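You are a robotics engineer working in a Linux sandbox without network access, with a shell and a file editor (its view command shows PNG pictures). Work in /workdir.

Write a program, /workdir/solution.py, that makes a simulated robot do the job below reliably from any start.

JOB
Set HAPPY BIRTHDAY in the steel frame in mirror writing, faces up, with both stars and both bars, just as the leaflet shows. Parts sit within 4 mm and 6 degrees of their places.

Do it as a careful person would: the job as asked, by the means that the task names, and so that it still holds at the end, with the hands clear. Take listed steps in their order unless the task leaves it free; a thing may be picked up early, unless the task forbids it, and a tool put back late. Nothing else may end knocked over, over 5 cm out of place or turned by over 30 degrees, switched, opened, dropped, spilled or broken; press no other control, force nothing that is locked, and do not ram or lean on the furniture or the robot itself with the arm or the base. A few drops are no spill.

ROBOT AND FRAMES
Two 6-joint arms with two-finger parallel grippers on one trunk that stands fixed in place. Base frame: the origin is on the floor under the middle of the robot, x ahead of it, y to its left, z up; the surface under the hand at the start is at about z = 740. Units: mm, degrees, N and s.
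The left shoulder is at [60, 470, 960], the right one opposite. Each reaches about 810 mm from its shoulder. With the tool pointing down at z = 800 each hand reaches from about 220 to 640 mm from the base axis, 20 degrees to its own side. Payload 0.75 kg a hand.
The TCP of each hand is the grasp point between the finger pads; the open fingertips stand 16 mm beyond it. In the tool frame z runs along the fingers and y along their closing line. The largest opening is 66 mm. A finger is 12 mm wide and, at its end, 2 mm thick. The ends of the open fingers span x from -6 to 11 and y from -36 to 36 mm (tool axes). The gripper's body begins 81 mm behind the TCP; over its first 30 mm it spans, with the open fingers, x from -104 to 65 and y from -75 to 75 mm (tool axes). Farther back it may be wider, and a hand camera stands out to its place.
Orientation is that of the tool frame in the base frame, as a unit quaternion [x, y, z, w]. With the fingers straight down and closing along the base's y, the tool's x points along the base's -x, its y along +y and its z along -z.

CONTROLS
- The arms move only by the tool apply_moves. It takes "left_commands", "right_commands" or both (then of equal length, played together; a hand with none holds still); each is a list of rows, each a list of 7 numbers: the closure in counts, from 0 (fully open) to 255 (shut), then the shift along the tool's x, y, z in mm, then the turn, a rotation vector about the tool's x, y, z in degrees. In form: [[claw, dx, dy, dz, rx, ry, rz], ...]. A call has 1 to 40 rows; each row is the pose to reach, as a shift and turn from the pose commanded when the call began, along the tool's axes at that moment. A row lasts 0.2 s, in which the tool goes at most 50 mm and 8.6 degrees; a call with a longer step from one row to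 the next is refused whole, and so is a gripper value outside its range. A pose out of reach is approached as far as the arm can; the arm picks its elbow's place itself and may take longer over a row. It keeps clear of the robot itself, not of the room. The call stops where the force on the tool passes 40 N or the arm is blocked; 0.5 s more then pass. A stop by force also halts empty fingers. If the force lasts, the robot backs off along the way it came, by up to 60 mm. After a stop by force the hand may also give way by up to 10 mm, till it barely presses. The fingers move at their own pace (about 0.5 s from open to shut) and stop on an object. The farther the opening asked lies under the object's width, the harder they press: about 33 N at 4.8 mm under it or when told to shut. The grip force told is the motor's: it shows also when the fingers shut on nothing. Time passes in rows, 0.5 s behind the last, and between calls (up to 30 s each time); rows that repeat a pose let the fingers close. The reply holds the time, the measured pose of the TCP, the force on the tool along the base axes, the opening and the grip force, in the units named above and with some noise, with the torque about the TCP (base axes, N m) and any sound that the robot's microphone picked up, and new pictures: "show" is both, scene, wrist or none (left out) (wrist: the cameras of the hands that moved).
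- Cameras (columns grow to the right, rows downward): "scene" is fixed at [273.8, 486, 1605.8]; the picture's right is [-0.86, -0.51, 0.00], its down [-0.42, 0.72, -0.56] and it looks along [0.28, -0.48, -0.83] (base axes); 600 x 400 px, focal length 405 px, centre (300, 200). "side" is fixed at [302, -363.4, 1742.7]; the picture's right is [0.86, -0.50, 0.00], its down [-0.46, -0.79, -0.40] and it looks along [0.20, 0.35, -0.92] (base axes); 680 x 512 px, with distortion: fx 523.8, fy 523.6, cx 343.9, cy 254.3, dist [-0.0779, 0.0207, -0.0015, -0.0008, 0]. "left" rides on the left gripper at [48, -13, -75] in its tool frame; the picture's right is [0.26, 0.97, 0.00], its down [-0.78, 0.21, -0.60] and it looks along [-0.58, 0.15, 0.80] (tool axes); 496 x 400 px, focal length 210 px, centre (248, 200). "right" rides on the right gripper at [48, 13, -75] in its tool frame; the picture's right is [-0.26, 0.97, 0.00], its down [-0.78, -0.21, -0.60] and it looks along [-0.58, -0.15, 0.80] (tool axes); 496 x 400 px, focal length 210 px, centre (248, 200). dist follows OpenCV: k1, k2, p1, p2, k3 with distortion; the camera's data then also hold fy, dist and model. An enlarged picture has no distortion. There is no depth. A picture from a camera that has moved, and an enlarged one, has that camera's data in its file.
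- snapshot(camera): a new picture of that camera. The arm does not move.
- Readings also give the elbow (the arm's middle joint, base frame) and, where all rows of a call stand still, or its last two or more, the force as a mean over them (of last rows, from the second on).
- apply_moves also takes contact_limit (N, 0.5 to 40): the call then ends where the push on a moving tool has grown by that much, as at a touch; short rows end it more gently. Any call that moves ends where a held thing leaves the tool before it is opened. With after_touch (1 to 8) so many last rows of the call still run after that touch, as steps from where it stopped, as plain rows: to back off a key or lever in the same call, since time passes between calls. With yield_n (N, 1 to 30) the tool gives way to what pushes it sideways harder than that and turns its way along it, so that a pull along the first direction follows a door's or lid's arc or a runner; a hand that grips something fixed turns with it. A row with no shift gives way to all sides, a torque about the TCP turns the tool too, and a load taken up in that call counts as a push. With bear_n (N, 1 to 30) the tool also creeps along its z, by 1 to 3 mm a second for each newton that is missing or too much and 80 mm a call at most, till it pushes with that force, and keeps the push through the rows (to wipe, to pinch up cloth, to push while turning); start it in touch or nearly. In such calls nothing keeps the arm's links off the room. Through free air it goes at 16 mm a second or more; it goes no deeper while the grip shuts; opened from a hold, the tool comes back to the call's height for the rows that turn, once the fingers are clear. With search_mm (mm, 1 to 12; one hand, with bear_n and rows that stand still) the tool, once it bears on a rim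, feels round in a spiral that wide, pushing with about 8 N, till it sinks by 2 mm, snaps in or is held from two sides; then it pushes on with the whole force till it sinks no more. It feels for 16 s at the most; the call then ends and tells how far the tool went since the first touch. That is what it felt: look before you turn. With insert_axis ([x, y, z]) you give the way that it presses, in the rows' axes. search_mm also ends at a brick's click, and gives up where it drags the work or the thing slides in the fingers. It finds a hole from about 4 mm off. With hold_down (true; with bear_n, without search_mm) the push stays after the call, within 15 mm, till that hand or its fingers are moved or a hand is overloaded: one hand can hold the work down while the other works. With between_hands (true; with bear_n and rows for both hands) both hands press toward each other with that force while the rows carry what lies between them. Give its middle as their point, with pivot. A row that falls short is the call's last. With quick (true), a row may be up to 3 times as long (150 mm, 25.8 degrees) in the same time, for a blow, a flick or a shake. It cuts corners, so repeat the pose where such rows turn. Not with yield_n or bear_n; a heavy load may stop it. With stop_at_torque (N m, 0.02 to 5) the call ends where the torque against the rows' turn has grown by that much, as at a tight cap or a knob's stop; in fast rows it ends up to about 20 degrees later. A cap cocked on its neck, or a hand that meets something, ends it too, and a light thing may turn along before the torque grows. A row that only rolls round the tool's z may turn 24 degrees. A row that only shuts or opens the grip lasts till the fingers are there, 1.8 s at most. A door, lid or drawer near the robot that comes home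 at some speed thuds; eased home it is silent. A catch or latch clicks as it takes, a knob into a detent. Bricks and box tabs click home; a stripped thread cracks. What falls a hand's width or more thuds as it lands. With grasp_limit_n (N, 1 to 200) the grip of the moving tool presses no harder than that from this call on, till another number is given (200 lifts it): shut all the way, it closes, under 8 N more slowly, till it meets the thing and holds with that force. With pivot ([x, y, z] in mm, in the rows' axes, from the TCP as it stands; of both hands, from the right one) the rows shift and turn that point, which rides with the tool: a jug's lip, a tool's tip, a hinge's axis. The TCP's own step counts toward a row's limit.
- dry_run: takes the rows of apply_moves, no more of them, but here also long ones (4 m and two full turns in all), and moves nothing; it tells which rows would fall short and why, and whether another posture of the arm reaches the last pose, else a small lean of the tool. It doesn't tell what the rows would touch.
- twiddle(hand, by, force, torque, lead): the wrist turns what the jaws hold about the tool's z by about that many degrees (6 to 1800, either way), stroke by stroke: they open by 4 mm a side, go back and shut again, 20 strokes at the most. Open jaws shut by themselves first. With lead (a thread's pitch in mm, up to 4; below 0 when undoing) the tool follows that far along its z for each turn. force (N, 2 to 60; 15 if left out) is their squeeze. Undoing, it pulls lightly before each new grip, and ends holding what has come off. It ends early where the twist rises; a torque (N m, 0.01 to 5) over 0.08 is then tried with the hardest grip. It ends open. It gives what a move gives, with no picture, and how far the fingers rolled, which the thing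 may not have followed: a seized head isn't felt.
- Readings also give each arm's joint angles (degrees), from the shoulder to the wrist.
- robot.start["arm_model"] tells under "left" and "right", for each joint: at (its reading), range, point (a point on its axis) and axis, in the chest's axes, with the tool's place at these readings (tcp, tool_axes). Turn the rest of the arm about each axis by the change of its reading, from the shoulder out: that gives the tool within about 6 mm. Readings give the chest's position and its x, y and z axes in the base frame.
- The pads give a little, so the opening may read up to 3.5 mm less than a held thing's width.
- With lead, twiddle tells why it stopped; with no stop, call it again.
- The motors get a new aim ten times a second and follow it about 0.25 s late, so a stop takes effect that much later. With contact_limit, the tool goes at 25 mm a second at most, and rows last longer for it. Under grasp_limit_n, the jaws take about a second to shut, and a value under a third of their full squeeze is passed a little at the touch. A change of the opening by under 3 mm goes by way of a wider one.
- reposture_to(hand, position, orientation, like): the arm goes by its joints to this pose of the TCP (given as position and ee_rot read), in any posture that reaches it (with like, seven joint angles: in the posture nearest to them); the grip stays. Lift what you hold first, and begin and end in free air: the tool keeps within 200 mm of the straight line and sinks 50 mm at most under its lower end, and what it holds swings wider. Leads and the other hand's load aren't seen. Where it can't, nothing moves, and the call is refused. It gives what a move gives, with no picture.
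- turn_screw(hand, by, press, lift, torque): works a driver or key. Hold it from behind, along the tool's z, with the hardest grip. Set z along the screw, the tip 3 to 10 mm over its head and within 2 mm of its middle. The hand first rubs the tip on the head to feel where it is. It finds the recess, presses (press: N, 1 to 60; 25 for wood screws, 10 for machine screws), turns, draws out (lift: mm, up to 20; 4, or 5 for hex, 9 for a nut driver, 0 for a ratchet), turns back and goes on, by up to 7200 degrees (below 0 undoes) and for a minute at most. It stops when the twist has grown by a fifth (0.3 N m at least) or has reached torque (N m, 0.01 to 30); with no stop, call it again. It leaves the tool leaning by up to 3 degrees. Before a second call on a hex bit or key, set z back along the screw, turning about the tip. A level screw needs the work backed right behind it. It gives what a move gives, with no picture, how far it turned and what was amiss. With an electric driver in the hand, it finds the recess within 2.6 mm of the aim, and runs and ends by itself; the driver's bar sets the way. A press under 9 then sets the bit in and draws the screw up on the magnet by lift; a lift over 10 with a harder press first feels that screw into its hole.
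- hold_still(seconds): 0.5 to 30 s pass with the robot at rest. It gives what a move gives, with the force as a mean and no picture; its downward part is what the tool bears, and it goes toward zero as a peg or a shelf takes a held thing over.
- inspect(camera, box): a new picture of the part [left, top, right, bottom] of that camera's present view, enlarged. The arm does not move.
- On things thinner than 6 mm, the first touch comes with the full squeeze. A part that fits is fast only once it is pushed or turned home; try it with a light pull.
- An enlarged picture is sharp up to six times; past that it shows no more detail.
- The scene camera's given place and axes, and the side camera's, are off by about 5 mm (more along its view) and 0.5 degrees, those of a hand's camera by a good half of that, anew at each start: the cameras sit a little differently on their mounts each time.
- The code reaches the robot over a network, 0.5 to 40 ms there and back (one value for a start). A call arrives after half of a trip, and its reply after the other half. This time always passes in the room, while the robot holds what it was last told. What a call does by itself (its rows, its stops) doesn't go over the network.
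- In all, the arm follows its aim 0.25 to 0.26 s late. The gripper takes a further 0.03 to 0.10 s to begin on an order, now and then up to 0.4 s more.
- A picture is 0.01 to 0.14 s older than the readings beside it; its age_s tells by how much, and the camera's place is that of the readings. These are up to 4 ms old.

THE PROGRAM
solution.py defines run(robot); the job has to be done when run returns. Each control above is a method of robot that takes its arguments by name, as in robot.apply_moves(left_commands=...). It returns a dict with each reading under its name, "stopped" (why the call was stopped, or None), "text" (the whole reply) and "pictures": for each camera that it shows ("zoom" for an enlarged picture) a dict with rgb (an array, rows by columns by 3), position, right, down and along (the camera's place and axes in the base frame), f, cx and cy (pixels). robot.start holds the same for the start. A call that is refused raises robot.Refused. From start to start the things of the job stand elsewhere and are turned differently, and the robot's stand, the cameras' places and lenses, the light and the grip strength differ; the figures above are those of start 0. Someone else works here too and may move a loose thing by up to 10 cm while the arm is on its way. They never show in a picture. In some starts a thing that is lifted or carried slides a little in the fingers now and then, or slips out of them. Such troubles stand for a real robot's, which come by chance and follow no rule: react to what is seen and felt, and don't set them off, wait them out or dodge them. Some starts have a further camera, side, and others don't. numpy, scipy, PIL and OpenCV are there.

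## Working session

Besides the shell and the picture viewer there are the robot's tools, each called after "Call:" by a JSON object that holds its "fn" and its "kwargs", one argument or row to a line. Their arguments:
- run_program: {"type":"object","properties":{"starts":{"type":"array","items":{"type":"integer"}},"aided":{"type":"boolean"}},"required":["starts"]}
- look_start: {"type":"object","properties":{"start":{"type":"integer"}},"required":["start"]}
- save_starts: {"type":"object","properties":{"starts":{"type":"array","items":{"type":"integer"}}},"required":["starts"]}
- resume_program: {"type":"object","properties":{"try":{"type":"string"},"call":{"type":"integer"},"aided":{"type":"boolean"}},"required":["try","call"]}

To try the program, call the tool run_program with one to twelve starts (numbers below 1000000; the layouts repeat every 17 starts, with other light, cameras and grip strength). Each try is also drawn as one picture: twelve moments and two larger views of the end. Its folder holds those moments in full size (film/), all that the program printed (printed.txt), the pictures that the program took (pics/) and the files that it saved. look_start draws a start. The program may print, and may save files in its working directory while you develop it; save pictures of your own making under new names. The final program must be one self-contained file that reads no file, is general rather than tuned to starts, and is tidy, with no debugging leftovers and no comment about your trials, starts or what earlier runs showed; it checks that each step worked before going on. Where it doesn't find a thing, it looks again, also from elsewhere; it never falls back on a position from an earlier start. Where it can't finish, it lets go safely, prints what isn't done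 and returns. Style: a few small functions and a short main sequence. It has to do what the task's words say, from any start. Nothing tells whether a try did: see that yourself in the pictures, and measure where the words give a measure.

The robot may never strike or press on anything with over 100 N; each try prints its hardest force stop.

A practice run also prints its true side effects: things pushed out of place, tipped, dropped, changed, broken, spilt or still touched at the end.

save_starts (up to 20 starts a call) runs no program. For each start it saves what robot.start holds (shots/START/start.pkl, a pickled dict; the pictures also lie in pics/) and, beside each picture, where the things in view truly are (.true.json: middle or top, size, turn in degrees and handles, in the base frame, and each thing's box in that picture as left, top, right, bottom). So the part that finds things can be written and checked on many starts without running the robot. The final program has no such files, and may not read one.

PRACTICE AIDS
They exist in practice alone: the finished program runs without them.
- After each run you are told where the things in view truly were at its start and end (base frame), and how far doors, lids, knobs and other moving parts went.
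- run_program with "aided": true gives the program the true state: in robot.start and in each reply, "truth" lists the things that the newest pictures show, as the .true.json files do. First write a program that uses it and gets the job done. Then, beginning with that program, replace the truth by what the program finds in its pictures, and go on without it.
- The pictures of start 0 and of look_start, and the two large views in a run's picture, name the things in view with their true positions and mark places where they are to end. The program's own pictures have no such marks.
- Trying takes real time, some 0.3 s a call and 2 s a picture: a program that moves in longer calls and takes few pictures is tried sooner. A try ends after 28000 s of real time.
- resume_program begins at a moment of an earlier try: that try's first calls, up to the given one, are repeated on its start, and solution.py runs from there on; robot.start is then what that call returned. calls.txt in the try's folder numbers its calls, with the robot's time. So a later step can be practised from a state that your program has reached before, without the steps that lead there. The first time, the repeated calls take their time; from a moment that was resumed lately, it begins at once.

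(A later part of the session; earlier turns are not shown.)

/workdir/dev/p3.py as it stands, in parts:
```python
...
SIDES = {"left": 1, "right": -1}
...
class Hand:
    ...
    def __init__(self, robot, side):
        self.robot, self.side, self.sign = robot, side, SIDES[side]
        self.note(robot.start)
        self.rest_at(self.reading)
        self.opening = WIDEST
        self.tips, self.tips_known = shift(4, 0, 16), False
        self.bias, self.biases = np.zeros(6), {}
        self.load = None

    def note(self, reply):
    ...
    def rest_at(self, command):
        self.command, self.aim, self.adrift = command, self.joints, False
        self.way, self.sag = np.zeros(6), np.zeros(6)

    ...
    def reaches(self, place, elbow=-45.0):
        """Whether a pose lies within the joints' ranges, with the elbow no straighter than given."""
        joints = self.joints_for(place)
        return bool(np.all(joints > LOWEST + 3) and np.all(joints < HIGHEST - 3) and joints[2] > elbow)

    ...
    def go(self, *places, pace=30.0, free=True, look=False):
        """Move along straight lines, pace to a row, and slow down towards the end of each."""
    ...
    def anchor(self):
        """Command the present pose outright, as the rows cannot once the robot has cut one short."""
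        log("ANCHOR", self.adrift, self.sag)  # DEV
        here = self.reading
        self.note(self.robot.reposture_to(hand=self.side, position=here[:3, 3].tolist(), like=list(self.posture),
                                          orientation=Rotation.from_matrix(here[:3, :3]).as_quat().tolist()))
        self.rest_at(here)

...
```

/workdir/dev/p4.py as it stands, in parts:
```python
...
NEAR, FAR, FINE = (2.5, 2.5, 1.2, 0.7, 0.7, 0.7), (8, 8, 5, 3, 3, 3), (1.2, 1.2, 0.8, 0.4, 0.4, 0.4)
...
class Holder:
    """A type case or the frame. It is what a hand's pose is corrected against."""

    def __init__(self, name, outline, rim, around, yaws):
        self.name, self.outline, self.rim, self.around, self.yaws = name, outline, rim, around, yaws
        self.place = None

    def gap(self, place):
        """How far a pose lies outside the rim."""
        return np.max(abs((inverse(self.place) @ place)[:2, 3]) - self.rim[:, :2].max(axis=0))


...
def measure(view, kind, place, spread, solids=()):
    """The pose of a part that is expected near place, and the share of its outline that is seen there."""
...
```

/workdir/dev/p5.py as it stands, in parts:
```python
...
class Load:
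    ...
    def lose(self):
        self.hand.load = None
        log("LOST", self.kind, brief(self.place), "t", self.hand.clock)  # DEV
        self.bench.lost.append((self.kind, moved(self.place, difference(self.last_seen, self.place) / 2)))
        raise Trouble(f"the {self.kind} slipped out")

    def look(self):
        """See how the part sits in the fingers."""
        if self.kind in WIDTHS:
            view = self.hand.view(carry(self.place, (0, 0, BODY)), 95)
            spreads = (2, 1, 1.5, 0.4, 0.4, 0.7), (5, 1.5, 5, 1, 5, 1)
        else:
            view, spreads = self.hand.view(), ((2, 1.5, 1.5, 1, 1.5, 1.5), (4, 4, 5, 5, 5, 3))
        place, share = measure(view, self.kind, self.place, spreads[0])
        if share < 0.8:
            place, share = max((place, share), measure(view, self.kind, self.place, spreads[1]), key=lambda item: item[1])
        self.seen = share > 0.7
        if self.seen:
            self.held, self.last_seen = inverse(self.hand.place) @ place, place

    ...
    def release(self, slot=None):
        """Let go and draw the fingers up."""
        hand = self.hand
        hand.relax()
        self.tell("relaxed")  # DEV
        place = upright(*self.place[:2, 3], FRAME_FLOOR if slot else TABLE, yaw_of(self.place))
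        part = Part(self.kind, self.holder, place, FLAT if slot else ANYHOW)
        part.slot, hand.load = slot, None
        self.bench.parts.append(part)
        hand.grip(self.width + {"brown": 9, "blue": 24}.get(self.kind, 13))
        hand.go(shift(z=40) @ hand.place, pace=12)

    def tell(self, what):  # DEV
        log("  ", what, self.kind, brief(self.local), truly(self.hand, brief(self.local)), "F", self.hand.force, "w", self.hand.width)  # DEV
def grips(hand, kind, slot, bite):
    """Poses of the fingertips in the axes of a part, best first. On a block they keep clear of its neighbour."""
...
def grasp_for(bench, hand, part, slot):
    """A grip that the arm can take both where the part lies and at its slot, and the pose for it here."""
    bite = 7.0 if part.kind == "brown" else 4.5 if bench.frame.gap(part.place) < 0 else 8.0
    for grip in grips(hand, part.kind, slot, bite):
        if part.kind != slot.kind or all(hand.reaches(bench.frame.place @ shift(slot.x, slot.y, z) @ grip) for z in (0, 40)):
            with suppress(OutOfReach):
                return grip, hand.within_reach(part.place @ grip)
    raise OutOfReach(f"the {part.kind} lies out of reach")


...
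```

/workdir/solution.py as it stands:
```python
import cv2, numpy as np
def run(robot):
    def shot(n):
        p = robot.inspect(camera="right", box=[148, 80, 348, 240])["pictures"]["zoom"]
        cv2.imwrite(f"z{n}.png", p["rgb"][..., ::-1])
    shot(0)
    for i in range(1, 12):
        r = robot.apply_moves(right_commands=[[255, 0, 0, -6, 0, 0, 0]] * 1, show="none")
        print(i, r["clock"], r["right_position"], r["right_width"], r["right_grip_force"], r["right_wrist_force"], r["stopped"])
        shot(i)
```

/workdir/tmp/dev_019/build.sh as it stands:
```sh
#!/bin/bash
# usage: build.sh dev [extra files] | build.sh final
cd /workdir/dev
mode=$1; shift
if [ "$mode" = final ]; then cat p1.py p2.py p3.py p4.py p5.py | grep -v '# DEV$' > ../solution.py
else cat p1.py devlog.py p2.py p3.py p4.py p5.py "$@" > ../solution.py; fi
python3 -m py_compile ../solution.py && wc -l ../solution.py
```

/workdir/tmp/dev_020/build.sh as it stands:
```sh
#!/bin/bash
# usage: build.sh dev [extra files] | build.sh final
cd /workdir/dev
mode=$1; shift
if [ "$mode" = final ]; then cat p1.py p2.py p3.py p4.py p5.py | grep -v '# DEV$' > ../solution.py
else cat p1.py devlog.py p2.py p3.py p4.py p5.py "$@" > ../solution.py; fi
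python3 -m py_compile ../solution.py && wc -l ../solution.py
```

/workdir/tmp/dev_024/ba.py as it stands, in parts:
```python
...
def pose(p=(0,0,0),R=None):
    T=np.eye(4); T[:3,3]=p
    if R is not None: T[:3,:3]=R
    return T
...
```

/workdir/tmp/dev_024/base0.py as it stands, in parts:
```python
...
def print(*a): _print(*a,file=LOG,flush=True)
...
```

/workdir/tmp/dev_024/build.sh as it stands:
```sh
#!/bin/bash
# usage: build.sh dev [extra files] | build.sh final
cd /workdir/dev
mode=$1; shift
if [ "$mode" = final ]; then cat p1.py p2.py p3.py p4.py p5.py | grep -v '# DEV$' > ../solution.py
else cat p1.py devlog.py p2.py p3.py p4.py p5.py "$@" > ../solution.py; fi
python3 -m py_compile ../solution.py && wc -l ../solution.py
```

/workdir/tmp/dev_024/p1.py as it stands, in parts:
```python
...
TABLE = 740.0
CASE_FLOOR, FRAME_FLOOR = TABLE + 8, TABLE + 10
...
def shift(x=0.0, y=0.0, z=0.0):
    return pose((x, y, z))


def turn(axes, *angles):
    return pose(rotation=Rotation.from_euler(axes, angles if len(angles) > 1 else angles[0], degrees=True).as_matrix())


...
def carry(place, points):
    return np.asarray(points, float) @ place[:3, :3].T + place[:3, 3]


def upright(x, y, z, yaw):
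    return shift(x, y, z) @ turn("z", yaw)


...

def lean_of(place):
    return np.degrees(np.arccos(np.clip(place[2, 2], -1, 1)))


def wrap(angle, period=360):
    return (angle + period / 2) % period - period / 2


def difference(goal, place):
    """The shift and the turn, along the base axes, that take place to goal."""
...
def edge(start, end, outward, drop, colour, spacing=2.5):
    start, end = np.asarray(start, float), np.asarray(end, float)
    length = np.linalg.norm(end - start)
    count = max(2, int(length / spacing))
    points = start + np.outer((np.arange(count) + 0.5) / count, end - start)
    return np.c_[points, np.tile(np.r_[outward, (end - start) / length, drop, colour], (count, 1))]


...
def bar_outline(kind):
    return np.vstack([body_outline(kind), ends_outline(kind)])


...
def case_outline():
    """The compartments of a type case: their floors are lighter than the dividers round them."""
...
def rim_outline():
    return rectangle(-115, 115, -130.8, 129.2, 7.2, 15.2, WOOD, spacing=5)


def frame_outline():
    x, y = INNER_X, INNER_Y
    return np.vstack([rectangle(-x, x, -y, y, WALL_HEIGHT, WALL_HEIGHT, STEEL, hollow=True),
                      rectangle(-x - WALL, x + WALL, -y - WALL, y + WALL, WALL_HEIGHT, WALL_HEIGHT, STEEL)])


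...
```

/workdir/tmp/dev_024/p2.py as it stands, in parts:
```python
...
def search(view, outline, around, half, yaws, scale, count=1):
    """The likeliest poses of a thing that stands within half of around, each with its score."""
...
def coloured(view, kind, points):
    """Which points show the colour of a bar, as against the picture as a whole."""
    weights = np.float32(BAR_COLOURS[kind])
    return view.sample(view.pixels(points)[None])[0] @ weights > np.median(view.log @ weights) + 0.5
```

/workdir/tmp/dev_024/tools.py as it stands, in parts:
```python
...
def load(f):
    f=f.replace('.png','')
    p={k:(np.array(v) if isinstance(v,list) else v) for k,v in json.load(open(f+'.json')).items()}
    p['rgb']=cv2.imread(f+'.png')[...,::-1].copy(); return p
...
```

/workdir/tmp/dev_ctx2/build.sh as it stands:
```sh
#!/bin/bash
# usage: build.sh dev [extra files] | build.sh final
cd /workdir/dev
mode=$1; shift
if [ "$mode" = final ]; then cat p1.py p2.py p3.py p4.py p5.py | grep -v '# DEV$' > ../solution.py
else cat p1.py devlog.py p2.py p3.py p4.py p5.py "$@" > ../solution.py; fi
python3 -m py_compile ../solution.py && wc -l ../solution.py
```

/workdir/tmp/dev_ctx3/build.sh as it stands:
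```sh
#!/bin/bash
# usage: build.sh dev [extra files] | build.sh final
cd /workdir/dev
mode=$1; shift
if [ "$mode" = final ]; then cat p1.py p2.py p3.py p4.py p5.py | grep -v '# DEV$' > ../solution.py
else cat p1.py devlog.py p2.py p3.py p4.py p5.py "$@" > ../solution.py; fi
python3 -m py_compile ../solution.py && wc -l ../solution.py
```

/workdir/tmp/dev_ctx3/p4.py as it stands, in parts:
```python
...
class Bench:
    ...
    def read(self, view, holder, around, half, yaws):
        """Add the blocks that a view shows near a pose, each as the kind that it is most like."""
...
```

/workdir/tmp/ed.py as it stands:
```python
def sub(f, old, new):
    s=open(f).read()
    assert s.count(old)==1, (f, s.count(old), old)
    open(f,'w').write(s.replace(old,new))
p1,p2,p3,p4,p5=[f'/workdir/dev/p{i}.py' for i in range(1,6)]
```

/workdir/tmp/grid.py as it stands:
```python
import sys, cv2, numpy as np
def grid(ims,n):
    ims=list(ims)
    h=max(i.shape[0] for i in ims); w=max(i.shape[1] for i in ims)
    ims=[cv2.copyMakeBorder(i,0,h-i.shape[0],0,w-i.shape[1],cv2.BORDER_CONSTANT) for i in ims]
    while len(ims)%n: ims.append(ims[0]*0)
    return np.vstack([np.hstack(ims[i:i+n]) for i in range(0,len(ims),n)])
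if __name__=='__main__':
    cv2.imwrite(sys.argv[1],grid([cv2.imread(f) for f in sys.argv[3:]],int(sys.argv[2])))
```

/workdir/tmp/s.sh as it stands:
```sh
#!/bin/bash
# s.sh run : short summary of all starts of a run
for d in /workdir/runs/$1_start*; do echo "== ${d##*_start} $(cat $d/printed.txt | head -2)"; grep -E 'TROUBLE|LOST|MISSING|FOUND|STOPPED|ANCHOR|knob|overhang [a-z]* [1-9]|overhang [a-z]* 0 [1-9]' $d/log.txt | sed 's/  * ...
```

Call:
{"fn": "resume_program", "kwargs": {
  "try": "026_start22",
  "call": 363
}}

```text
start 22: the program ran to its end; ended at 582 s after 23 calls; force stops 0; side effects: none; picture: runs/027_start22/film.png
truly, at the start (base frame, mm): steel type frame middle [592.0, -54.0, 751.0], turned -58.0 degrees; star ornament middle [466.0, -286.0, 760.0], turned -81.0 degrees; wood letter h middle [523.0, 151.0, 760.0], turned -91.0 degrees; wood letter a middle [587.0, 290.0, 760.0], turned -91.0 degrees; wood letter p middle [588.0, -266.0, 760.0], turned -81.0 degrees; wood letter p middle [600.0, -335.0, 760.0], turned -81.0 degrees; wood letter y middle [538.0, -345.0, 760.0], turned -81.0 degrees; star ornament middle [477.0, -355.0, 760.0], turned -81.0 degrees; wood letter b middle [585.0, 150.0, 760.0], turned -91.0 degrees; wood letter i middle [462.0, 222.0, 760.0], turned -91.0 degrees; wood letter r middle [611.0, -404.0, 760.0], turned -81.0 degrees; wood letter t middle [527.0, -276.0, 760.0], turned -81.0 degrees; wood letter h middle [463.0, 292.0, 760.0], turned -91.0 degrees; wood letter d middle [525.0, 291.0, 760.0], turned -91.0 degrees; wood letter a middle [586.0, 220.0, 760.0], turned -91.0 degrees; wood letter y middle [550.0, -414.0, 760.0], turned -81.0 degrees
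truly, at the end (base frame, mm): steel type frame middle [329.0, -22.0, 751.0], turned -93.0 degrees; star ornament middle [353.0, -88.0, 763.0], turned -93.0 degrees; wood letter h middle [309.0, -19.0, 761.0], turned -93.0 degrees; wood letter a middle [308.0, 22.0, 761.0], turned -93.0 degrees; wood letter p middle [355.0, -5.0, 761.0], turned -93.0 degrees; wood letter p middle [360.0, -22.0, 761.0], turned -93.0 degrees; wood letter y middle [310.0, 45.0, 761.0], turned -93.0 degrees; star ornament middle [358.0, 42.0, 761.0], turned -93.0 degrees; wood letter b middle [306.0, -90.0, 761.0], turned -93.0 degrees; wood letter i middle [305.0, -74.0, 761.0], turned -93.0 degrees; wood letter r middle [307.0, -57.0, 761.0], turned -93.0 degrees; wood letter t middle [308.0, -38.0, 761.0], turned -93.0 degrees; wood letter h middle [350.0, -64.0, 761.0], turned -93.0 degrees; wood letter d middle [308.0, 2.0, 761.0], turned -93.0 degrees; wood letter a middle [352.0, -42.0, 759.0], turned 87.0 degrees; wood letter y middle [357.0, 16.0, 761.0], turned -93.0 degrees
1 573.9 [663.9, -325.1, 793.2] 13.4 23.3 [11.4, 3.5, -3.7] None
2 574.7 [662.5, -325.3, 799.1] 13.4 23.3 [12.1, 3.9, -3.8] None
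3 575.5 [660.1, -326.1, 805.1] 13.4 23.1 [10.8, 2.3, -4.1] None
4 576.4 [659.8, -326.2, 810.9] 13.4 23.2 [11.5, 4.1, -4.6] None
5 577.2 [658.3, -326.5, 816.9] 13.4 23.4 [11.4, 3.8, -2.7] None
6 578.0 [657.4, -327.2, 826.2] 14.6 0.0 [11.1, 2.7, -2.5] None
7 579.2 [655.7, -327.0, 833.2] 0.0 18.0 [0.1, 1.1, 0.8] stopped in row 1 (right hand): the held thing left the tool; the commanded pose is now the measured one
8 580.0 [653.5, -327.6, 830.7] 0.0 18.5 [10.0, 1.8, -1.6] None
9 580.8 [651.3, -328.2, 835.3] 0.0 17.9 [9.8, 3.2, -1.9] None
10 581.6 [650.3, -328.3, 840.8] 0.0 18.3 [10.9, 2.2, -2.0] None
11 582.4 [649.1, -328.9, 846.9] 0.0 17.9 [11.6, 2.5, -1.6] None
```

```bash
cd /workdir; cat > tmp/e1.py <<'EOF'
exec(open('/workdir/tmp/ed.py').read())
sub(p3, '''                self.rest_at(self.reading)
            elif "out of reach" in reply["text"]:
                self.adrift = True
            if self.load and self.width < self.load.width - 5:
                self.load.lose()
''', '''                self.rest_at(self.reading)
            dropped = self.load is not None and self.width < self.load.width - 5
            self.adrift |= dropped or any(words in reply["text"] for words in ("out of reach", "left the tool"))
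            if dropped:
                self.load.lose()
''')
sub(p3, '''as the rows cannot once the robot has cut one short."""''', '''as the rows cannot once the robot has changed its aim by itself."""''')
EOF
python3 tmp/e1.py; dev/build.sh final; python3 -m pyflakes solution.py 2>&1 | head; awk 'length > 120 {n++; if (length > m) m = length} END {print n, m}' solution.py; grep -n -E 'log\(|show\(|truly|brief|DEV' solution.py
```

```text
1384 ../solution.py
python3.13: No module named pyflakes
11 127
283:        self.log = np.log(cv2.GaussianBlur(rgb, (0, 0), 0.8) + 25)
```

```bash
cd /workdir; cat > tmp/unused.py <<'EOF'
import ast, re, collections
src = open('/workdir/solution.py').read(); t = ast.parse(src)
loads = collections.Counter(n.id for n in ast.walk(t) if isinstance(n, ast.Name) and isinstance(n.ctx, ast.Load))
attrs = collections.Counter(n.attr for n in ast.walk(t) if isinstance(n, ast.Attribute) and isinstance(n.ctx, ast.Load))
for n in ast.walk(t):
    if isinstance(n, (ast.FunctionDef, ast.ClassDef)) and not loads[n.name] and not attrs[n.name] and not n.name.startswith('__'): print('def', n.name)
    if isinstance(n, ast.Attribute) and isinstance(n.ctx, ast.Store) and not attrs[n.attr]: print('attr', n.attr, n.lineno)
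    if isinstance(n, ast.alias) and not loads[n.asname or n.name]: print('import', n.name)
    if isinstance(n, ast.FunctionDef):
        l = {x.id for x in ast.walk(n) if isinstance(x, ast.Name) and isinstance(x.ctx, ast.Load)}
        for x in ast.walk(n):
            if isinstance(x, ast.Name) and isinstance(x.ctx, ast.Store) and x.id not in l and x.id != '_': print('local', n.name, x.id)
            if isinstance(x, ast.arg) and x.arg not in l and x.arg != 'self': print('arg', n.name, x.arg)
        if n.end_lineno - n.lineno > 24: print('long', n.name, n.end_lineno - n.lineno + 1)
for n in t.body:
    if isinstance(n, ast.Assign):
        for x in ast.walk(n):
            if isinstance(x, ast.Name) and isinstance(x.ctx, ast.Store) and not loads[x.id]: print('global', x.id)
EOF
python3 tmp/unused.py; awk 'length > 120 {print NR": "$0}' solution.py; awk 'prev=="" && pp=="" && $0=="" {print "3 blank at " NR} {pp=prev; prev=$0}' solution.py; tail -c 200 solution.py | od -c | tail -3
```

```text
def lean_of
def wrap
long fit 28
def run
121:     corners = np.array([(left, near, top), (right, near, top), (right, far, top), (left, far, top)])[::-1 if hollow else 1]
124:     return np.vstack([edge(a, a + side, normal, drop, colour, spacing) for a, side, normal in zip(corners, sides, normals)])
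265: FINGER = np.array([(x, y, z) for z, xs, ys in [(0, (-5, 5), (0, 1.5)), (-45, (-15, 12), (0, 21)), (-66, (-42, 22), (0, 32)),
725:         guesses = [place @ turn("z", half_turn) for place, score in search(view, bar_outline(kind), around, half, yaws, 0.5, 2)
751:         self.frame = Holder("frame", frame_outline(), frame_outline(), upright(450, 0, FRAME_FLOOR, -90), range(-88, 90, 4))
752:         self.cases = {side: Holder(side + " case", case_outline(), rim_outline(), upright(520, 270 * sign, CASE_FLOOR, -90),
818:         for spread, lettered in [(NEAR, full), (FAR, full), (NEAR, not full), (FAR, not full)][holder not in hand.biases:]:
1017:             place, share = max((place, share), measure(view, self.kind, self.place, spreads[1]), key=lambda item: item[1])
1090:         if part.kind != slot.kind or all(hand.reaches(bench.frame.place @ shift(slot.x, slot.y, z) @ grip) for z in (0, 40)):
1124:     spots = [upright(x, y * load.hand.sign, TABLE, yaw) for yaw in (-90, 90) for x in (370, 310) for y in (210, 270, 330, 390)]
1177:         return [shift(x, back) @ level, shift(x, back) @ dip, shift(end + 2 * slot.toward, back) @ dip, shift(end, back)]
3 blank at 1074
0000260  \n                   c   l   e   a   r   _   h   a   n   d   s
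0000300   (   b   e   n   c   h   )  \n
0000310
```

```bash
cd /workdir; cat > tmp/e1.py <<'EOF'
exec(open('/workdir/tmp/ed.py').read())
sub(p1, '''def lean_of(place):
    return np.degrees(np.arccos(np.clip(place[2, 2], -1, 1)))


def wrap(angle, period=360):
    return (angle + period / 2) % period - period / 2


''', '')
sub(p1, '''    return pose(rotation=Rotation.from_euler(axes, angles if len(angles) > 1 else angles[0], degrees=True).as_matrix())
''', '''    rotation = Rotation.from_euler(axes, angles if len(angles) > 1 else angles[0], degrees=True)
    return pose(rotation=rotation.as_matrix())
''')
sub(p1, '''    corners = np.array([(left, near, top), (right, near, top), (right, far, top), (left, far, top)])[::-1 if hollow else 1]
    sides = np.roll(corners, -1, axis=0) - corners
    normals = np.cross(sides, (0, 0, 1)) / np.linalg.norm(sides, axis=1, keepdims=True)
    return np.vstack([edge(a, a + side, normal, drop, colour, spacing) for a, side, normal in zip(corners, sides, normals)])
''', '''    corners = np.array([(left, near, top), (right, near, top), (right, far, top), (left, far, top)])
    corners = corners[::-1] if hollow else corners
    sides = np.roll(corners, -1, axis=0) - corners
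    normals = np.cross(sides, (0, 0, 1)) / np.linalg.norm(sides, axis=1, keepdims=True)
    return np.vstack([edge(corner, corner + side, normal, drop, colour, spacing)
                      for corner, side, normal in zip(corners, sides, normals)])
''')
sub(p1, '''FINGER = np.array([(x, y, z) for z, xs, ys in [(0, (-5, 5), (0, 1.5)), (-45, (-15, 12), (0, 21)), (-66, (-42, 22), (0, 32)),
                                             (-80, (-104, 22), (0, 45))]
                   for x in xs for y in ys], float)
''', '''# Cross sections of a finger from its tip backwards: z, the span in x and the thickness.
SECTIONS = (0, (-5, 5), 1.5), (-45, (-15, 12), 21), (-66, (-42, 22), 32), (-80, (-104, 22), 45)
FINGER = np.array([(x, y, z) for z, span, thickness in SECTIONS for x in span for y in (0, thickness)], float)
''')
sub(p4, '''        guesses = [place @ turn("z", half_turn) for place, score in search(view, bar_outline(kind), around, half, yaws, 0.5, 2)
                   if score > 0.3 and coloured(view, kind, carry(place, middle)).mean() > 0.5 for half_turn in (0, 180)]
''', '''        found = [place for place, score in search(view, bar_outline(kind), around, half, yaws, 0.5, 2)
                 if score > 0.3 and coloured(view, kind, carry(place, middle)).mean() > 0.5]
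        guesses = [place @ turn("z", half_turn) for place in found for half_turn in (0, 180)]
''')
sub(p4, '''        self.frame = Holder("frame", frame_outline(), frame_outline(), upright(450, 0, FRAME_FLOOR, -90), range(-88, 90, 4))
        self.cases = {side: Holder(side + " case", case_outline(), rim_outline(), upright(520, 270 * sign, CASE_FLOOR, -90),
                                   range(-45, 46, 3)) for side, sign in SIDES.items()}
''', '''        self.frame = Holder("frame", frame_outline(), frame_outline(),
                            upright(450, 0, FRAME_FLOOR, -90), range(-88, 90, 4))
        self.cases = {side: Holder(side + " case", case_outline(), rim_outline(),
                                   upright(520, 270 * sign, CASE_FLOOR, -90), range(-45, 46, 3))
                      for side, sign in SIDES.items()}
''')
sub(p4, '''    """A type case or the frame. It is what a hand's pose is corrected against."""
''', '''    """A type case or the frame. It is what a hand's pose is corrected against.

    It is searched for by its rim, on the part of the table round the pose around, turned by any of yaws.
    """
''')
sub(p4, '''        for spread, lettered in [(NEAR, full), (FAR, full), (NEAR, not full), (FAR, not full)][holder not in hand.biases:]:
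''', '''        ways = [(spread, lettered) for lettered in (full, not full) for spread in (NEAR, FAR)]
        for spread, lettered in ways if holder in hand.biases else ways[1:]:
''')
sub(p5, '''        place, share = measure(view, self.kind, self.place, spreads[0])
        if share < 0.8:
            place, share = max((place, share), measure(view, self.kind, self.place, spreads[1]), key=lambda item: item[1])
''', '''        place, share = measure(view, self.kind, self.place, spreads[0])
        if share < 0.8:
            slid = measure(view, self.kind, self.place, spreads[1])
            place, share = max((place, share), slid, key=lambda item: item[1])
''')
sub(p5, '''    for grip in grips(hand, part.kind, slot, bite):
        if part.kind != slot.kind or all(hand.reaches(bench.frame.place @ shift(slot.x, slot.y, z) @ grip) for z in (0, 40)):
''', '''    goals = [bench.frame.place @ shift(slot.x, slot.y, z) for z in (0, 40)]
    for grip in grips(hand, part.kind, slot, bite):
        if part.kind != slot.kind or all(hand.reaches(goal @ grip) for goal in goals):
''')
sub(p5, '''    spots = [upright(x, y * load.hand.sign, TABLE, yaw) for yaw in (-90, 90) for x in (370, 310) for y in (210, 270, 330, 390)]
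''', '''    spots = [upright(x, y * load.hand.sign, TABLE, yaw)
             for yaw in (-90, 90) for x in (370, 310) for y in (210, 270, 330, 390)]
''')
sub(p5, '''        return [shift(x, back) @ level, shift(x, back) @ dip, shift(end + 2 * slot.toward, back) @ dip, shift(end, back)]
''', '''        return [shift(x, back) @ level, shift(x, back) @ dip,
                shift(end + 2 * slot.toward, back) @ dip, shift(end, back)]
''')
sub(p5, '''        hand.go(shift(z=40) @ hand.place, pace=12)

    def tell''', '''        hand.go(shift(z=40) @ hand.place, pace=12)
  # DEV
    def tell''')
EOF
python3 tmp/e1.py; dev/build.sh final; python3 tmp/unused.py; awk 'length > 120 {print NR": "$0}' solution.py; awk 'prev=="" && pp=="" && $0=="" {print "3 blank at " NR} {pp=prev; prev=$0}' solution.py; dev/build.sh dev
```

```text
1389 ../solution.py
long fit 28
def run
1469 ../solution.py
```

Call:
{"fn": "run_program", "kwargs": {
  "starts": [30,31,32,33,34,35,36,37,38]
}}

```text
start 30: the program ran to its end; ended at 574 s after 358 calls; force stops 0; side effects: none; picture: runs/028_start30/film.png
truly, at the start (base frame, mm): steel type frame middle [559.0, -41.0, 751.0], turned -95.0 degrees; star ornament middle [469.0, -282.0, 760.0], turned -84.0 degrees; wood letter h middle [535.0, 135.0, 760.0], turned -90.0 degrees; wood letter a middle [597.0, 275.0, 760.0], turned -90.0 degrees; wood letter p middle [592.0, -270.0, 760.0], turned -84.0 degrees; wood letter p middle [600.0, -339.0, 760.0], turned -84.0 degrees; wood letter y middle [538.0, -346.0, 760.0], turned -84.0 degrees; star ornament middle [476.0, -352.0, 760.0], turned -84.0 degrees; wood letter b middle [597.0, 135.0, 760.0], turned -90.0 degrees; wood letter i middle [473.0,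 205.0, 760.0], turned -90.0 degrees; wood letter r middle [607.0, -409.0, 760.0], turned -84.0 degrees; wood letter t middle [531.0, -276.0, 760.0], turned -84.0 degrees; wood letter h middle [473.0, 275.0, 760.0], turned -90.0 degrees; wood letter d middle [535.0, 275.0, 760.0], turned -90.0 degrees; wood letter a middle [597.0, 205.0, 760.0], turned -90.0 degrees; wood letter y middle [545.0, -415.0, 760.0], turned -84.0 degrees
truly, at the end (base frame, mm): steel type frame middle [317.0, -41.0, 751.0], turned -97.0 degrees; star ornament middle [357.0, 19.0, 761.0], turned -97.0 degrees; wood letter h middle [307.0, -38.0, 761.0], turned -97.0 degrees; wood letter a middle [311.0, 3.0, 761.0], turned -97.0 degrees; wood letter p middle [351.0, -27.0, 761.0], turned -97.0 degrees; wood letter p middle [349.0, -45.0, 761.0], turned -97.0 degrees; wood letter y middle [354.0, -6.0, 761.0], turned -97.0 degrees; star ornament middle [342.0, -109.0, 761.0], turned -97.0 degrees; wood letter b middle [298.0, -108.0, 761.0], turned -97.0 degrees; wood letter i middle [300.0, -93.0, 761.0], turned -97.0 degrees; wood letter r middle [302.0, -76.0, 761.0], turned -97.0 degrees; wood letter t middle [304.0, -57.0, 761.0], turned -97.0 degrees; wood letter h middle [345.0, -84.0, 761.0], turned -97.0 degrees; wood letter d middle [309.0, -17.0, 761.0], turned -97.0 degrees; wood letter a middle [347.0, -64.0, 761.0], turned -97.0 degrees; wood letter y middle [314.0, 26.0, 761.0], turned -97.0 degrees

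start 31: the program ran to its end; ended at 570 s after 356 calls; force stops 0; side effects: none; picture: runs/028_start31/film.png
truly, at the start (base frame, mm): steel type frame middle [560.0, -65.0, 751.0], turned -108.0 degrees; star ornament middle [469.0, -249.0, 760.0], turned -92.0 degrees; wood letter h middle [539.0, 135.0, 760.0], turned -89.0 degrees; wood letter a middle [600.0, 275.0, 760.0], turned -89.0 degrees; wood letter p middle [593.0, -253.0, 760.0], turned -92.0 degrees; wood letter p middle [591.0, -322.0, 760.0], turned -92.0 degrees; wood letter y middle [529.0, -321.0, 760.0], turned -92.0 degrees; star ornament middle [467.0, -319.0, 760.0], turned -92.0 degrees; wood letter b middle [601.0, 135.0, 760.0], turned -89.0 degrees; wood letter i middle [476.0, 204.0, 760.0], turned -89.0 degrees; wood letter r middle [589.0, -392.0, 760.0], turned -92.0 degrees; wood letter t middle [531.0, -251.0, 760.0], turned -92.0 degrees; wood letter h middle [476.0, 274.0, 760.0], turned -89.0 degrees; wood letter d middle [538.0, 275.0, 760.0], turned -89.0 degrees; wood letter a middle [600.0, 205.0, 760.0], turned -89.0 degrees; wood letter y middle [527.0, -391.0, 760.0], turned -92.0 degrees
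truly, at the end (base frame, mm): steel type frame middle [315.0, -34.0, 751.0], turned -97.0 degrees; star ornament middle [355.0, 26.0, 761.0], turned -97.0 degrees; wood letter h middle [304.0, -30.0, 761.0], turned -97.0 degrees; wood letter a middle [310.0, 10.0, 761.0], turned -97.0 degrees; wood letter p middle [347.0, -38.0, 761.0], turned -97.0 degrees; wood letter p middle [349.0, -21.0, 761.0], turned -97.0 degrees; wood letter y middle [352.0, 0.0, 761.0], turned -97.0 degrees; star ornament middle [339.0, -102.0, 761.0], turned -97.0 degrees; wood letter b middle [295.0, -101.0, 761.0], turned -97.0 degrees; wood letter i middle [297.0, -86.0, 761.0], turned -97.0 degrees; wood letter r middle [299.0, -69.0, 761.0], turned -97.0 degrees; wood letter t middle [302.0, -49.0, 761.0], turned -97.0 degrees; wood letter h middle [342.0, -78.0, 761.0], turned -97.0 degrees; wood letter d middle [307.0, -10.0, 761.0], turned -97.0 degrees; wood letter a middle [345.0, -57.0, 761.0], turned -97.0 degrees; wood letter y middle [312.0, 32.0, 761.0], turned -97.0 degrees

start 32: the program ran to its end; ended at 577 s after 363 calls; force stops 0; side effects: none; picture: runs/028_start32/film.png
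truly, at the start (base frame, mm): steel type frame middle [565.0, -70.0, 751.0], turned -83.0 degrees; star ornament middle [455.0, -288.0, 760.0], turned -84.0 degrees; wood letter h middle [522.0, 119.0, 760.0], turned -94.0 degrees; wood letter a middle [594.0, 254.0, 760.0], turned -94.0 degrees; wood letter p middle [578.0, -275.0, 760.0], turned -84.0 degrees; wood letter p middle [585.0, -345.0, 760.0], turned -84.0 degrees; wood letter y middle [524.0, -351.0, 760.0], turned -84.0 degrees; star ornament middle [462.0, -358.0, 760.0], turned -84.0 degrees; wood letter b middle [584.0, 114.0, 760.0], turned -94.0 degrees; wood letter i middle [466.0, 193.0, 760.0], turned -94.0 degrees; wood letter r middle [593.0, -414.0, 760.0], turned -84.0 degrees; wood letter t middle [516.0, -282.0, 760.0], turned -84.0 degrees; wood letter h middle [471.0, 263.0, 760.0], turned -94.0 degrees; wood letter d middle [532.0, 258.0, 760.0], turned -94.0 degrees; wood letter a middle [589.0, 184.0, 760.0], turned -94.0 degrees; wood letter y middle [531.0, -421.0, 760.0], turned -84.0 degrees
truly, at the end (base frame, mm): steel type frame middle [313.0, -62.0, 751.0], turned -101.0 degrees; star ornament middle [357.0, -5.0, 761.0], turned -101.0 degrees; wood letter h middle [302.0, -58.0, 761.0], turned -101.0 degrees; wood letter a middle [310.0, -19.0, 761.0], turned -101.0 degrees; wood letter p middle [348.0, -52.0, 761.0], turned -101.0 degrees; wood letter p middle [345.0, -69.0, 761.0], turned -101.0 degrees; wood letter y middle [315.0, 4.0, 761.0], turned -101.0 degrees; star ornament middle [332.0, -132.0, 761.0], turned -101.0 degrees; wood letter b middle [289.0, -128.0, 761.0], turned -101.0 degrees; wood letter i middle [292.0, -113.0, 761.0], turned -101.0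 degrees; wood letter r middle [295.0, -96.0, 761.0], turned -101.0 degrees; wood letter t middle [299.0, -77.0, 761.0], turned -101.0 degrees; wood letter h middle [337.0, -108.0, 761.0], turned -101.0 degrees; wood letter d middle [306.0, -38.0, 761.0], turned -101.0 degrees; wood letter a middle [341.0, -88.0, 761.0], turned -101.0 degrees; wood letter y middle [352.0, -31.0, 761.0], turned -101.0 degrees

start 33: the program ran to its end; ended at 913 s after 561 calls; force stops 0; side effects: none; picture: runs/028_start33/film.png
truly, at the start (base frame, mm): steel type frame middle [603.0, -57.0, 751.0], turned -80.0 degrees; star ornament middle [468.0, -227.0, 760.0], turned -92.0 degrees; wood letter h middle [539.0, 152.0, 760.0], turned -90.0 degrees; wood letter a middle [602.0, 292.0, 760.0], turned -90.0 degrees; wood letter p middle [592.0, -232.0, 760.0], turned -92.0 degrees; wood letter p middle [589.0, -302.0, 760.0], turned -92.0 degrees; wood letter y middle [527.0, -299.0, 760.0], turned -92.0 degrees; star ornament middle [465.0, -297.0, 760.0], turned -92.0 degrees; wood letter b middle [601.0, 152.0, 760.0], turned -90.0 degrees; wood letter i middle [478.0, 222.0, 760.0], turned -90.0 degrees; wood letter r middle [586.0, -372.0, 760.0], turned -92.0 degrees; wood letter t middle [530.0, -229.0, 760.0], turned -92.0 degrees; wood letter h middle [478.0, 292.0, 760.0], turned -90.0 degrees; wood letter d middle [540.0, 292.0, 760.0], turned -90.0 degrees; wood letter a middle [602.0, 222.0, 760.0], turned -90.0 degrees; wood letter y middle [524.0, -369.0, 760.0], turned -92.0 degrees
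truly, at the end (base frame, mm): steel type frame middle [336.0, -29.0, 751.0], turned -97.0 degrees; star ornament middle [376.0, 32.0, 761.0], turned -97.0 degrees; wood letter h middle [326.0, -25.0, 761.0], turned -97.0 degrees; wood letter a middle [331.0, 15.0, 761.0], turned -97.0 degrees; wood letter p middle [371.0, -15.0, 761.0], turned -97.0 degrees; wood letter p middle [368.0, -32.0, 761.0], turned -97.0 degrees; wood letter y middle [373.0, 6.0, 761.0], turned -97.0 degrees; star ornament middle [360.0, -97.0, 761.0], turned -97.0 degrees; wood letter b middle [317.0, -96.0, 761.0], turned -97.0 degrees; wood letter i middle [319.0, -81.0, 761.0], turned -97.0 degrees; wood letter r middle [321.0, -64.0, 761.0], turned -97.0 degrees; wood letter t middle [323.0, -44.0, 761.0], turned -97.0 degrees; wood letter h middle [363.0, -72.0, 761.0], turned -97.0 degrees; wood letter d middle [328.0, -5.0, 761.0], turned -97.0 degrees; wood letter a middle [366.0, -52.0, 761.0], turned -97.0 degrees; wood letter y middle [333.0, 37.0, 761.0], turned -97.0 degrees

start 34: the program ran to its end; ended at 595 s after 383 calls; force stops 0; side effects: none; picture: runs/028_start34/film.png
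truly, at the start (base frame, mm): steel type frame middle [589.0, -50.0, 751.0], turned -60.0 degrees; star ornament middle [463.0, -283.0, 760.0], turned -83.0 degrees; wood letter h middle [521.0, 166.0, 760.0], turned -94.0 degrees; wood letter a middle [593.0, 301.0, 760.0], turned -94.0 degrees; wood letter p middle [586.0, -267.0, 760.0], turned -83.0 degrees; wood letter p middle [595.0, -337.0, 760.0], turned -83.0 degrees; wood letter y middle [533.0, -344.0, 760.0], turned -83.0 degrees; star ornament middle [472.0, -352.0, 760.0], turned -83.0 degrees; wood letter b middle [582.0, 161.0, 760.0], turned -94.0 degrees; wood letter i middle [464.0, 241.0, 760.0], turned -94.0 degrees; wood letter r middle [604.0, -406.0, 760.0], turned -83.0 degrees; wood letter t middle [525.0, -275.0, 760.0], turned -83.0 degrees; wood letter h middle [469.0, 310.0, 760.0], turned -94.0 degrees; wood letter d middle [531.0, 306.0, 760.0], turned -94.0 degrees; wood letter a middle [588.0, 231.0, 760.0], turned -94.0 degrees; wood letter y middle [542.0, -414.0, 760.0], turned -83.0 degrees
truly, at the end (base frame, mm): steel type frame middle [323.0, -8.0, 751.0], turned -91.0 degrees; star ornament middle [357.0, 56.0, 761.0], turned -91.0 degrees; wood letter h middle [312.0, -5.0, 761.0], turned -91.0 degrees; wood letter a middle [313.0, 36.0, 761.0], turned -91.0 degrees; wood letter p middle [355.0, 10.0, 761.0], turned -91.0 degrees; wood letter p middle [355.0, -8.0, 761.0], turned -91.0 degrees; wood letter y middle [356.0, 31.0, 761.0], turned -91.0 degrees; star ornament middle [353.0, -73.0, 761.0], turned -91.0 degrees; wood letter b middle [310.0, -77.0, 761.0], turned -91.0 degrees; wood letter i middle [310.0, -61.0, 761.0], turned -91.0 degrees; wood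 letter r middle [311.0, -44.0, 761.0], turned -91.0 degrees; wood letter t middle [311.0, -24.0, 761.0], turned -91.0 degrees; wood letter h middle [354.0, -48.0, 761.0], turned -91.0 degrees; wood letter d middle [312.0, 16.0, 761.0], turned -91.0 degrees; wood letter a middle [354.0, -27.0, 761.0], turned -91.0 degrees; wood letter y middle [313.0, 59.0, 761.0], turned -91.0 degrees

start 35: the program ran to its end; ended at 568 s after 358 calls; force stops 0; side effects: none; picture: runs/028_start35/film.png
truly, at the start (base frame, mm): steel type frame middle [575.0, -39.0, 751.0], turned -110.0 degrees; star ornament middle [477.0, -255.0, 760.0], turned -102.0 degrees; wood letter h middle [533.0, 161.0, 760.0], turned -87.0 degrees; wood letter a middle [589.0, 304.0, 760.0], turned -87.0 degrees; wood letter p middle [598.0, -281.0, 760.0], turned -102.0 degrees; wood letter p middle [583.0, -350.0, 760.0], turned -102.0 degrees; wood letter y middle [523.0, -337.0, 760.0], turned -102.0 degrees; star ornament middle [462.0, -324.0, 760.0], turned -102.0 degrees; wood letter b middle [595.0, 164.0, 760.0], turned -87.0 degrees; wood letter i middle [468.0, 228.0, 760.0], turned -87.0 degrees; wood letter r middle [569.0, -418.0, 760.0], turned -102.0 degrees; wood letter t middle [537.0, -268.0, 760.0], turned -102.0 degrees; wood letter h middle [465.0, 298.0, 760.0], turned -87.0 degrees; wood letter d middle [527.0, 301.0, 760.0], turned -87.0 degrees; wood letter a middle [592.0, 234.0, 760.0], turned -87.0 degrees; wood letter y middle [508.0, -405.0, 760.0], turned -102.0 degrees
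truly, at the end (base frame, mm): steel type frame middle [322.0, -20.0, 751.0], turned -99.0 degrees; star ornament middle [364.0, 39.0, 761.0], turned -99.0 degrees; wood letter h middle [311.0, -17.0, 761.0], turned -99.0 degrees; wood letter a middle [351.0, -43.0, 761.0], turned -99.0 degrees; wood letter p middle [357.0, -7.0, 761.0], turned -99.0 degrees; wood letter p middle [354.0, -25.0, 761.0], turned -99.0 degrees; wood letter y middle [321.0, 46.0, 761.0], turned -99.0 degrees; star ornament middle [344.0, -89.0, 761.0], turned -99.0 degrees; wood letter b middle [301.0, -87.0, 761.0], turned -99.0 degrees; wood letter i middle [303.0, -72.0, 761.0], turned -99.0 degrees; wood letter r middle [306.0, -55.0, 761.0], turned -99.0 degrees; wood letter t middle [308.0, -36.0, 761.0], turned -99.0 degrees; wood letter h middle [348.0, -64.0, 761.0], turned -99.0 degrees; wood letter d middle [314.0, 4.0, 761.0], turned -99.0 degrees; wood letter a middle [317.0, 24.0, 761.0], turned -99.0 degrees; wood letter y middle [360.0, 14.0, 761.0], turned -99.0 degrees

start 36: the program ran to its end; ended at 594 s after 371 calls; force stops 0; side effects: none; picture: runs/028_start36/film.png
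truly, at the start (base frame, mm): steel type frame middle [601.0, -66.0, 751.0], turned -104.0 degrees; star ornament middle [477.0, -275.0, 760.0], turned -88.0 degrees; wood letter h middle [530.0, 153.0, 760.0], turned -87.0 degrees; wood letter a middle [585.0, 296.0, 760.0], turned -87.0 degrees; wood letter p middle [601.0, -270.0, 760.0], turned -88.0 degrees; wood letter p middle [604.0, -340.0, 760.0], turned -88.0 degrees; wood letter y middle [542.0, -342.0, 760.0], turned -88.0 degrees; star ornament middle [480.0, -345.0, 760.0], turned -88.0 degrees; wood letter b middle [592.0, 156.0, 760.0], turned -87.0 degrees; wood letter i middle [464.0, 220.0, 760.0], turned -87.0 degrees; wood letter r middle [606.0, -410.0, 760.0], turned -88.0 degrees; wood letter t middle [539.0, -272.0, 760.0], turned -88.0 degrees; wood letter h middle [461.0, 290.0, 760.0], turned -87.0 degrees; wood letter d middle [523.0, 293.0, 760.0], turned -87.0 degrees; wood letter a middle [588.0, 226.0, 760.0], turned -87.0 degrees; wood letter y middle [544.0, -412.0, 760.0], turned -88.0 degrees
truly, at the end (base frame, mm): steel type frame middle [323.0, -33.0, 751.0], turned -100.0 degrees; star ornament middle [367.0, 25.0, 761.0], turned -100.0 degrees; wood letter h middle [313.0, -29.0, 761.0], turned -100.0 degrees; wood letter a middle [320.0, 11.0, 761.0], turned -100.0 degrees; wood letter p middle [358.0, -21.0, 761.0], turned -100.0 degrees; wood letter p middle [355.0, -38.0, 761.0], turned -100.0 degrees; wood letter y middle [362.0, 0.0, 761.0], turned -100.0 degrees; star ornament middle [344.0, -102.0, 761.0], turned -100.0 degrees; wood letter b middle [300.0, -99.0, 761.0], turned -100.0 degrees; wood letter i middle [303.0, -84.0, 761.0], turned -100.0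 degrees; wood letter r middle [306.0, -67.0, 761.0], turned -100.0 degrees; wood letter t middle [310.0, -48.0, 761.0], turned -100.0 degrees; wood letter h middle [348.0, -78.0, 761.0], turned -100.0 degrees; wood letter d middle [316.0, -9.0, 761.0], turned -100.0 degrees; wood letter a middle [352.0, -57.0, 761.0], turned -100.0 degrees; wood letter y middle [324.0, 33.0, 761.0], turned -100.0 degrees

start 37: the program ran to its end; ended at 570 s after 358 calls; force stops 0; side effects: none; picture: runs/028_start37/film.png
truly, at the start (base frame, mm): steel type frame middle [513.0, -38.0, 751.0], turned -88.0 degrees; star ornament middle [475.0, -228.0, 760.0], turned -101.0 degrees; wood letter h middle [533.0, 152.0, 760.0], turned -91.0 degrees; wood letter a middle [599.0, 290.0, 760.0], turned -91.0 degrees; wood letter p middle [597.0, -251.0, 760.0], turned -101.0 degrees; wood letter p middle [584.0, -319.0, 760.0], turned -101.0 degrees; wood letter y middle [523.0, -308.0, 760.0], turned -101.0 degrees; star ornament middle [462.0, -297.0, 760.0], turned -101.0 degrees; wood letter b middle [595.0, 151.0, 760.0], turned -91.0 degrees; wood letter i middle [473.0, 224.0, 760.0], turned -91.0 degrees; wood letter r middle [571.0, -388.0, 760.0], turned -101.0 degrees; wood letter t middle [536.0, -239.0, 760.0], turned -101.0 degrees; wood letter h middle [475.0, 294.0, 760.0], turned -91.0 degrees; wood letter d middle [537.0, 292.0, 760.0], turned -91.0 degrees; wood letter a middle [597.0, 220.0, 760.0], turned -91.0 degrees; wood letter y middle [510.0, -377.0, 760.0], turned -101.0 degrees
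truly, at the end (base frame, mm): steel type frame middle [319.0, -17.0, 751.0], turned -98.0 degrees; star ornament middle [359.0, 42.0, 761.0], turned -98.0 degrees; wood letter h middle [308.0, -14.0, 761.0], turned -98.0 degrees; wood letter a middle [313.0, 26.0, 761.0], turned -98.0 degrees; wood letter p middle [353.0, -5.0, 761.0], turned -98.0 degrees; wood letter p middle [351.0, -22.0, 761.0], turned -98.0 degrees; wood letter y middle [316.0, 49.0, 761.0], turned -98.0 degrees; star ornament middle [342.0, -86.0, 761.0], turned -98.0 degrees; wood letter b middle [298.0, -84.0, 761.0], turned -98.0 degrees; wood letter i middle [300.0, -69.0, 761.0], turned -98.0 degrees; wood letter r middle [303.0, -52.0, 761.0], turned -98.0 degrees; wood letter t middle [305.0, -33.0, 761.0], turned -98.0 degrees; wood letter h middle [345.0, -62.0, 761.0], turned -98.0 degrees; wood letter d middle [311.0, 6.0, 761.0], turned -98.0 degrees; wood letter a middle [348.0, -41.0, 761.0], turned -98.0 degrees; wood letter y middle [356.0, 16.0, 761.0], turned -98.0 degrees

start 38: the program ran to its end; ended at 590 s after 372 calls; force stops 0; side effects: none; picture: runs/028_start38/film.png
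truly, at the start (base frame, mm): steel type frame middle [608.0, -59.0, 751.0], turned -120.0 degrees; star ornament middle [462.0, -288.0, 760.0], turned -81.0 degrees; wood letter h middle [540.0, 119.0, 760.0], turned -87.0 degrees; wood letter a middle [594.0, 263.0, 760.0], turned -87.0 degrees; wood letter p middle [585.0, -269.0, 760.0], turned -81.0 degrees; wood letter p middle [595.0, -338.0, 760.0], turned -81.0 degrees; wood letter y middle [534.0, -348.0, 760.0], turned -81.0 degrees; star ornament middle [473.0, -357.0, 760.0], turned -81.0 degrees; wood letter b middle [602.0, 123.0, 760.0], turned -87.0 degrees; wood letter i middle [474.0, 186.0, 760.0], turned -87.0 degrees; wood letter r middle [606.0, -407.0, 760.0], turned -81.0 degrees; wood letter t middle [523.0, -278.0, 760.0], turned -81.0 degrees; wood letter h middle [470.0, 256.0, 760.0], turned -87.0 degrees; wood letter d middle [532.0, 259.0, 760.0], turned -87.0 degrees; wood letter a middle [598.0, 193.0, 760.0], turned -87.0 degrees; wood letter y middle [545.0, -417.0, 760.0], turned -81.0 degrees
truly, at the end (base frame, mm): steel type frame middle [323.0, -47.0, 751.0], turned -99.0 degrees; star ornament middle [345.0, -116.0, 761.0], turned -99.0 degrees; wood letter h middle [312.0, -44.0, 761.0], turned -99.0 degrees; wood letter a middle [318.0, -3.0, 761.0], turned -99.0 degrees; wood letter p middle [357.0, -34.0, 761.0], turned -99.0 degrees; wood letter p middle [355.0, -52.0, 761.0], turned -99.0 degrees; wood letter y middle [361.0, -13.0, 761.0], turned -99.0 degrees; star ornament middle [364.0, 12.0, 761.0], turned -99.0 degrees; wood letter b middle [301.0, -114.0, 761.0], turned -99.0 degrees; wood letter i middle [303.0, -99.0, 761.0], turned -99.0 degrees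; wood letter r middle [306.0, -82.0, 761.0], turned -99.0 degrees; wood letter t middle [309.0, -62.0, 761.0], turned -99.0 degrees; wood letter h middle [348.0, -92.0, 761.0], turned -99.0 degrees; wood letter d middle [315.0, -23.0, 761.0], turned -99.0 degrees; wood letter a middle [352.0, -71.0, 761.0], turned -99.0 degrees; wood letter y middle [322.0, 19.0, 761.0], turned -99.0 degrees
```

```bash
cd /workdir; N=9 tmp/s.sh 028 | grep -v ANCHOR; python3 tmp/grid.py tmp/g.png 5 $(for s in 30 31 32 33 34 35 36 37 38; do ls runs/028_start$s/v*_review.jpg | tail -1; done); python3 -c "
import cv2; im=cv2.imread('tmp/g.png'); cv2.imwrite('tmp/g.png', cv2.resize(im,None,fx=0.65,fy=0.65,interpolation=cv2.INTER_AREA))"
```

```text
== 30 
 knob [1.39 -34.67 0. 0. 0. 0. ] 1.0
== 31 
 knob [0.78 -34.38 0. 0. 0. 0. ] 1.0
== 32 
 knob [1.09 -34.46 0. 0. 0. 0. ] 1.0
== 33 
TROUBLE the fingers did not close on the T
MISSING R [319. -57.25 750. 0. 0. -116.51]
 FOUND R [305.12 -56.73 750. 0. 0. 171.49]
TROUBLE the fingers do not get down to the R
TROUBLE the fingers do not get down to the R
MISSING B [368.92 -390.12 740. 0. 0. -89.84]
TROUBLE the B is not where it was
 FOUND B [314.64 -351.11 740. 0. 0. -89.84]
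== 34 
 knob [1.07 -34.39 0. 0. 0. 0. ] 1.0
== 35 
 knob [1.04 -35.47 -0. 0. 0. -0. ] 0.98
== 36 
 STOPPED stopped in row 4 (right hand): the held thing left the tool; the commanded pose is now the measured o
 STOPPED stopped in row 4 (right hand): the held thing left the tool; the commanded pose is now the measured o
 knob [-0.15 -35.12 0. 0. 0. 0. ] 1.0
== 37 
 knob [1.35 -35.11 -0. 0. 0. 0. ] 1.0
== 38 
 knob [1.49 -34.54 0. 0. 0. 0. ] 1.0
```

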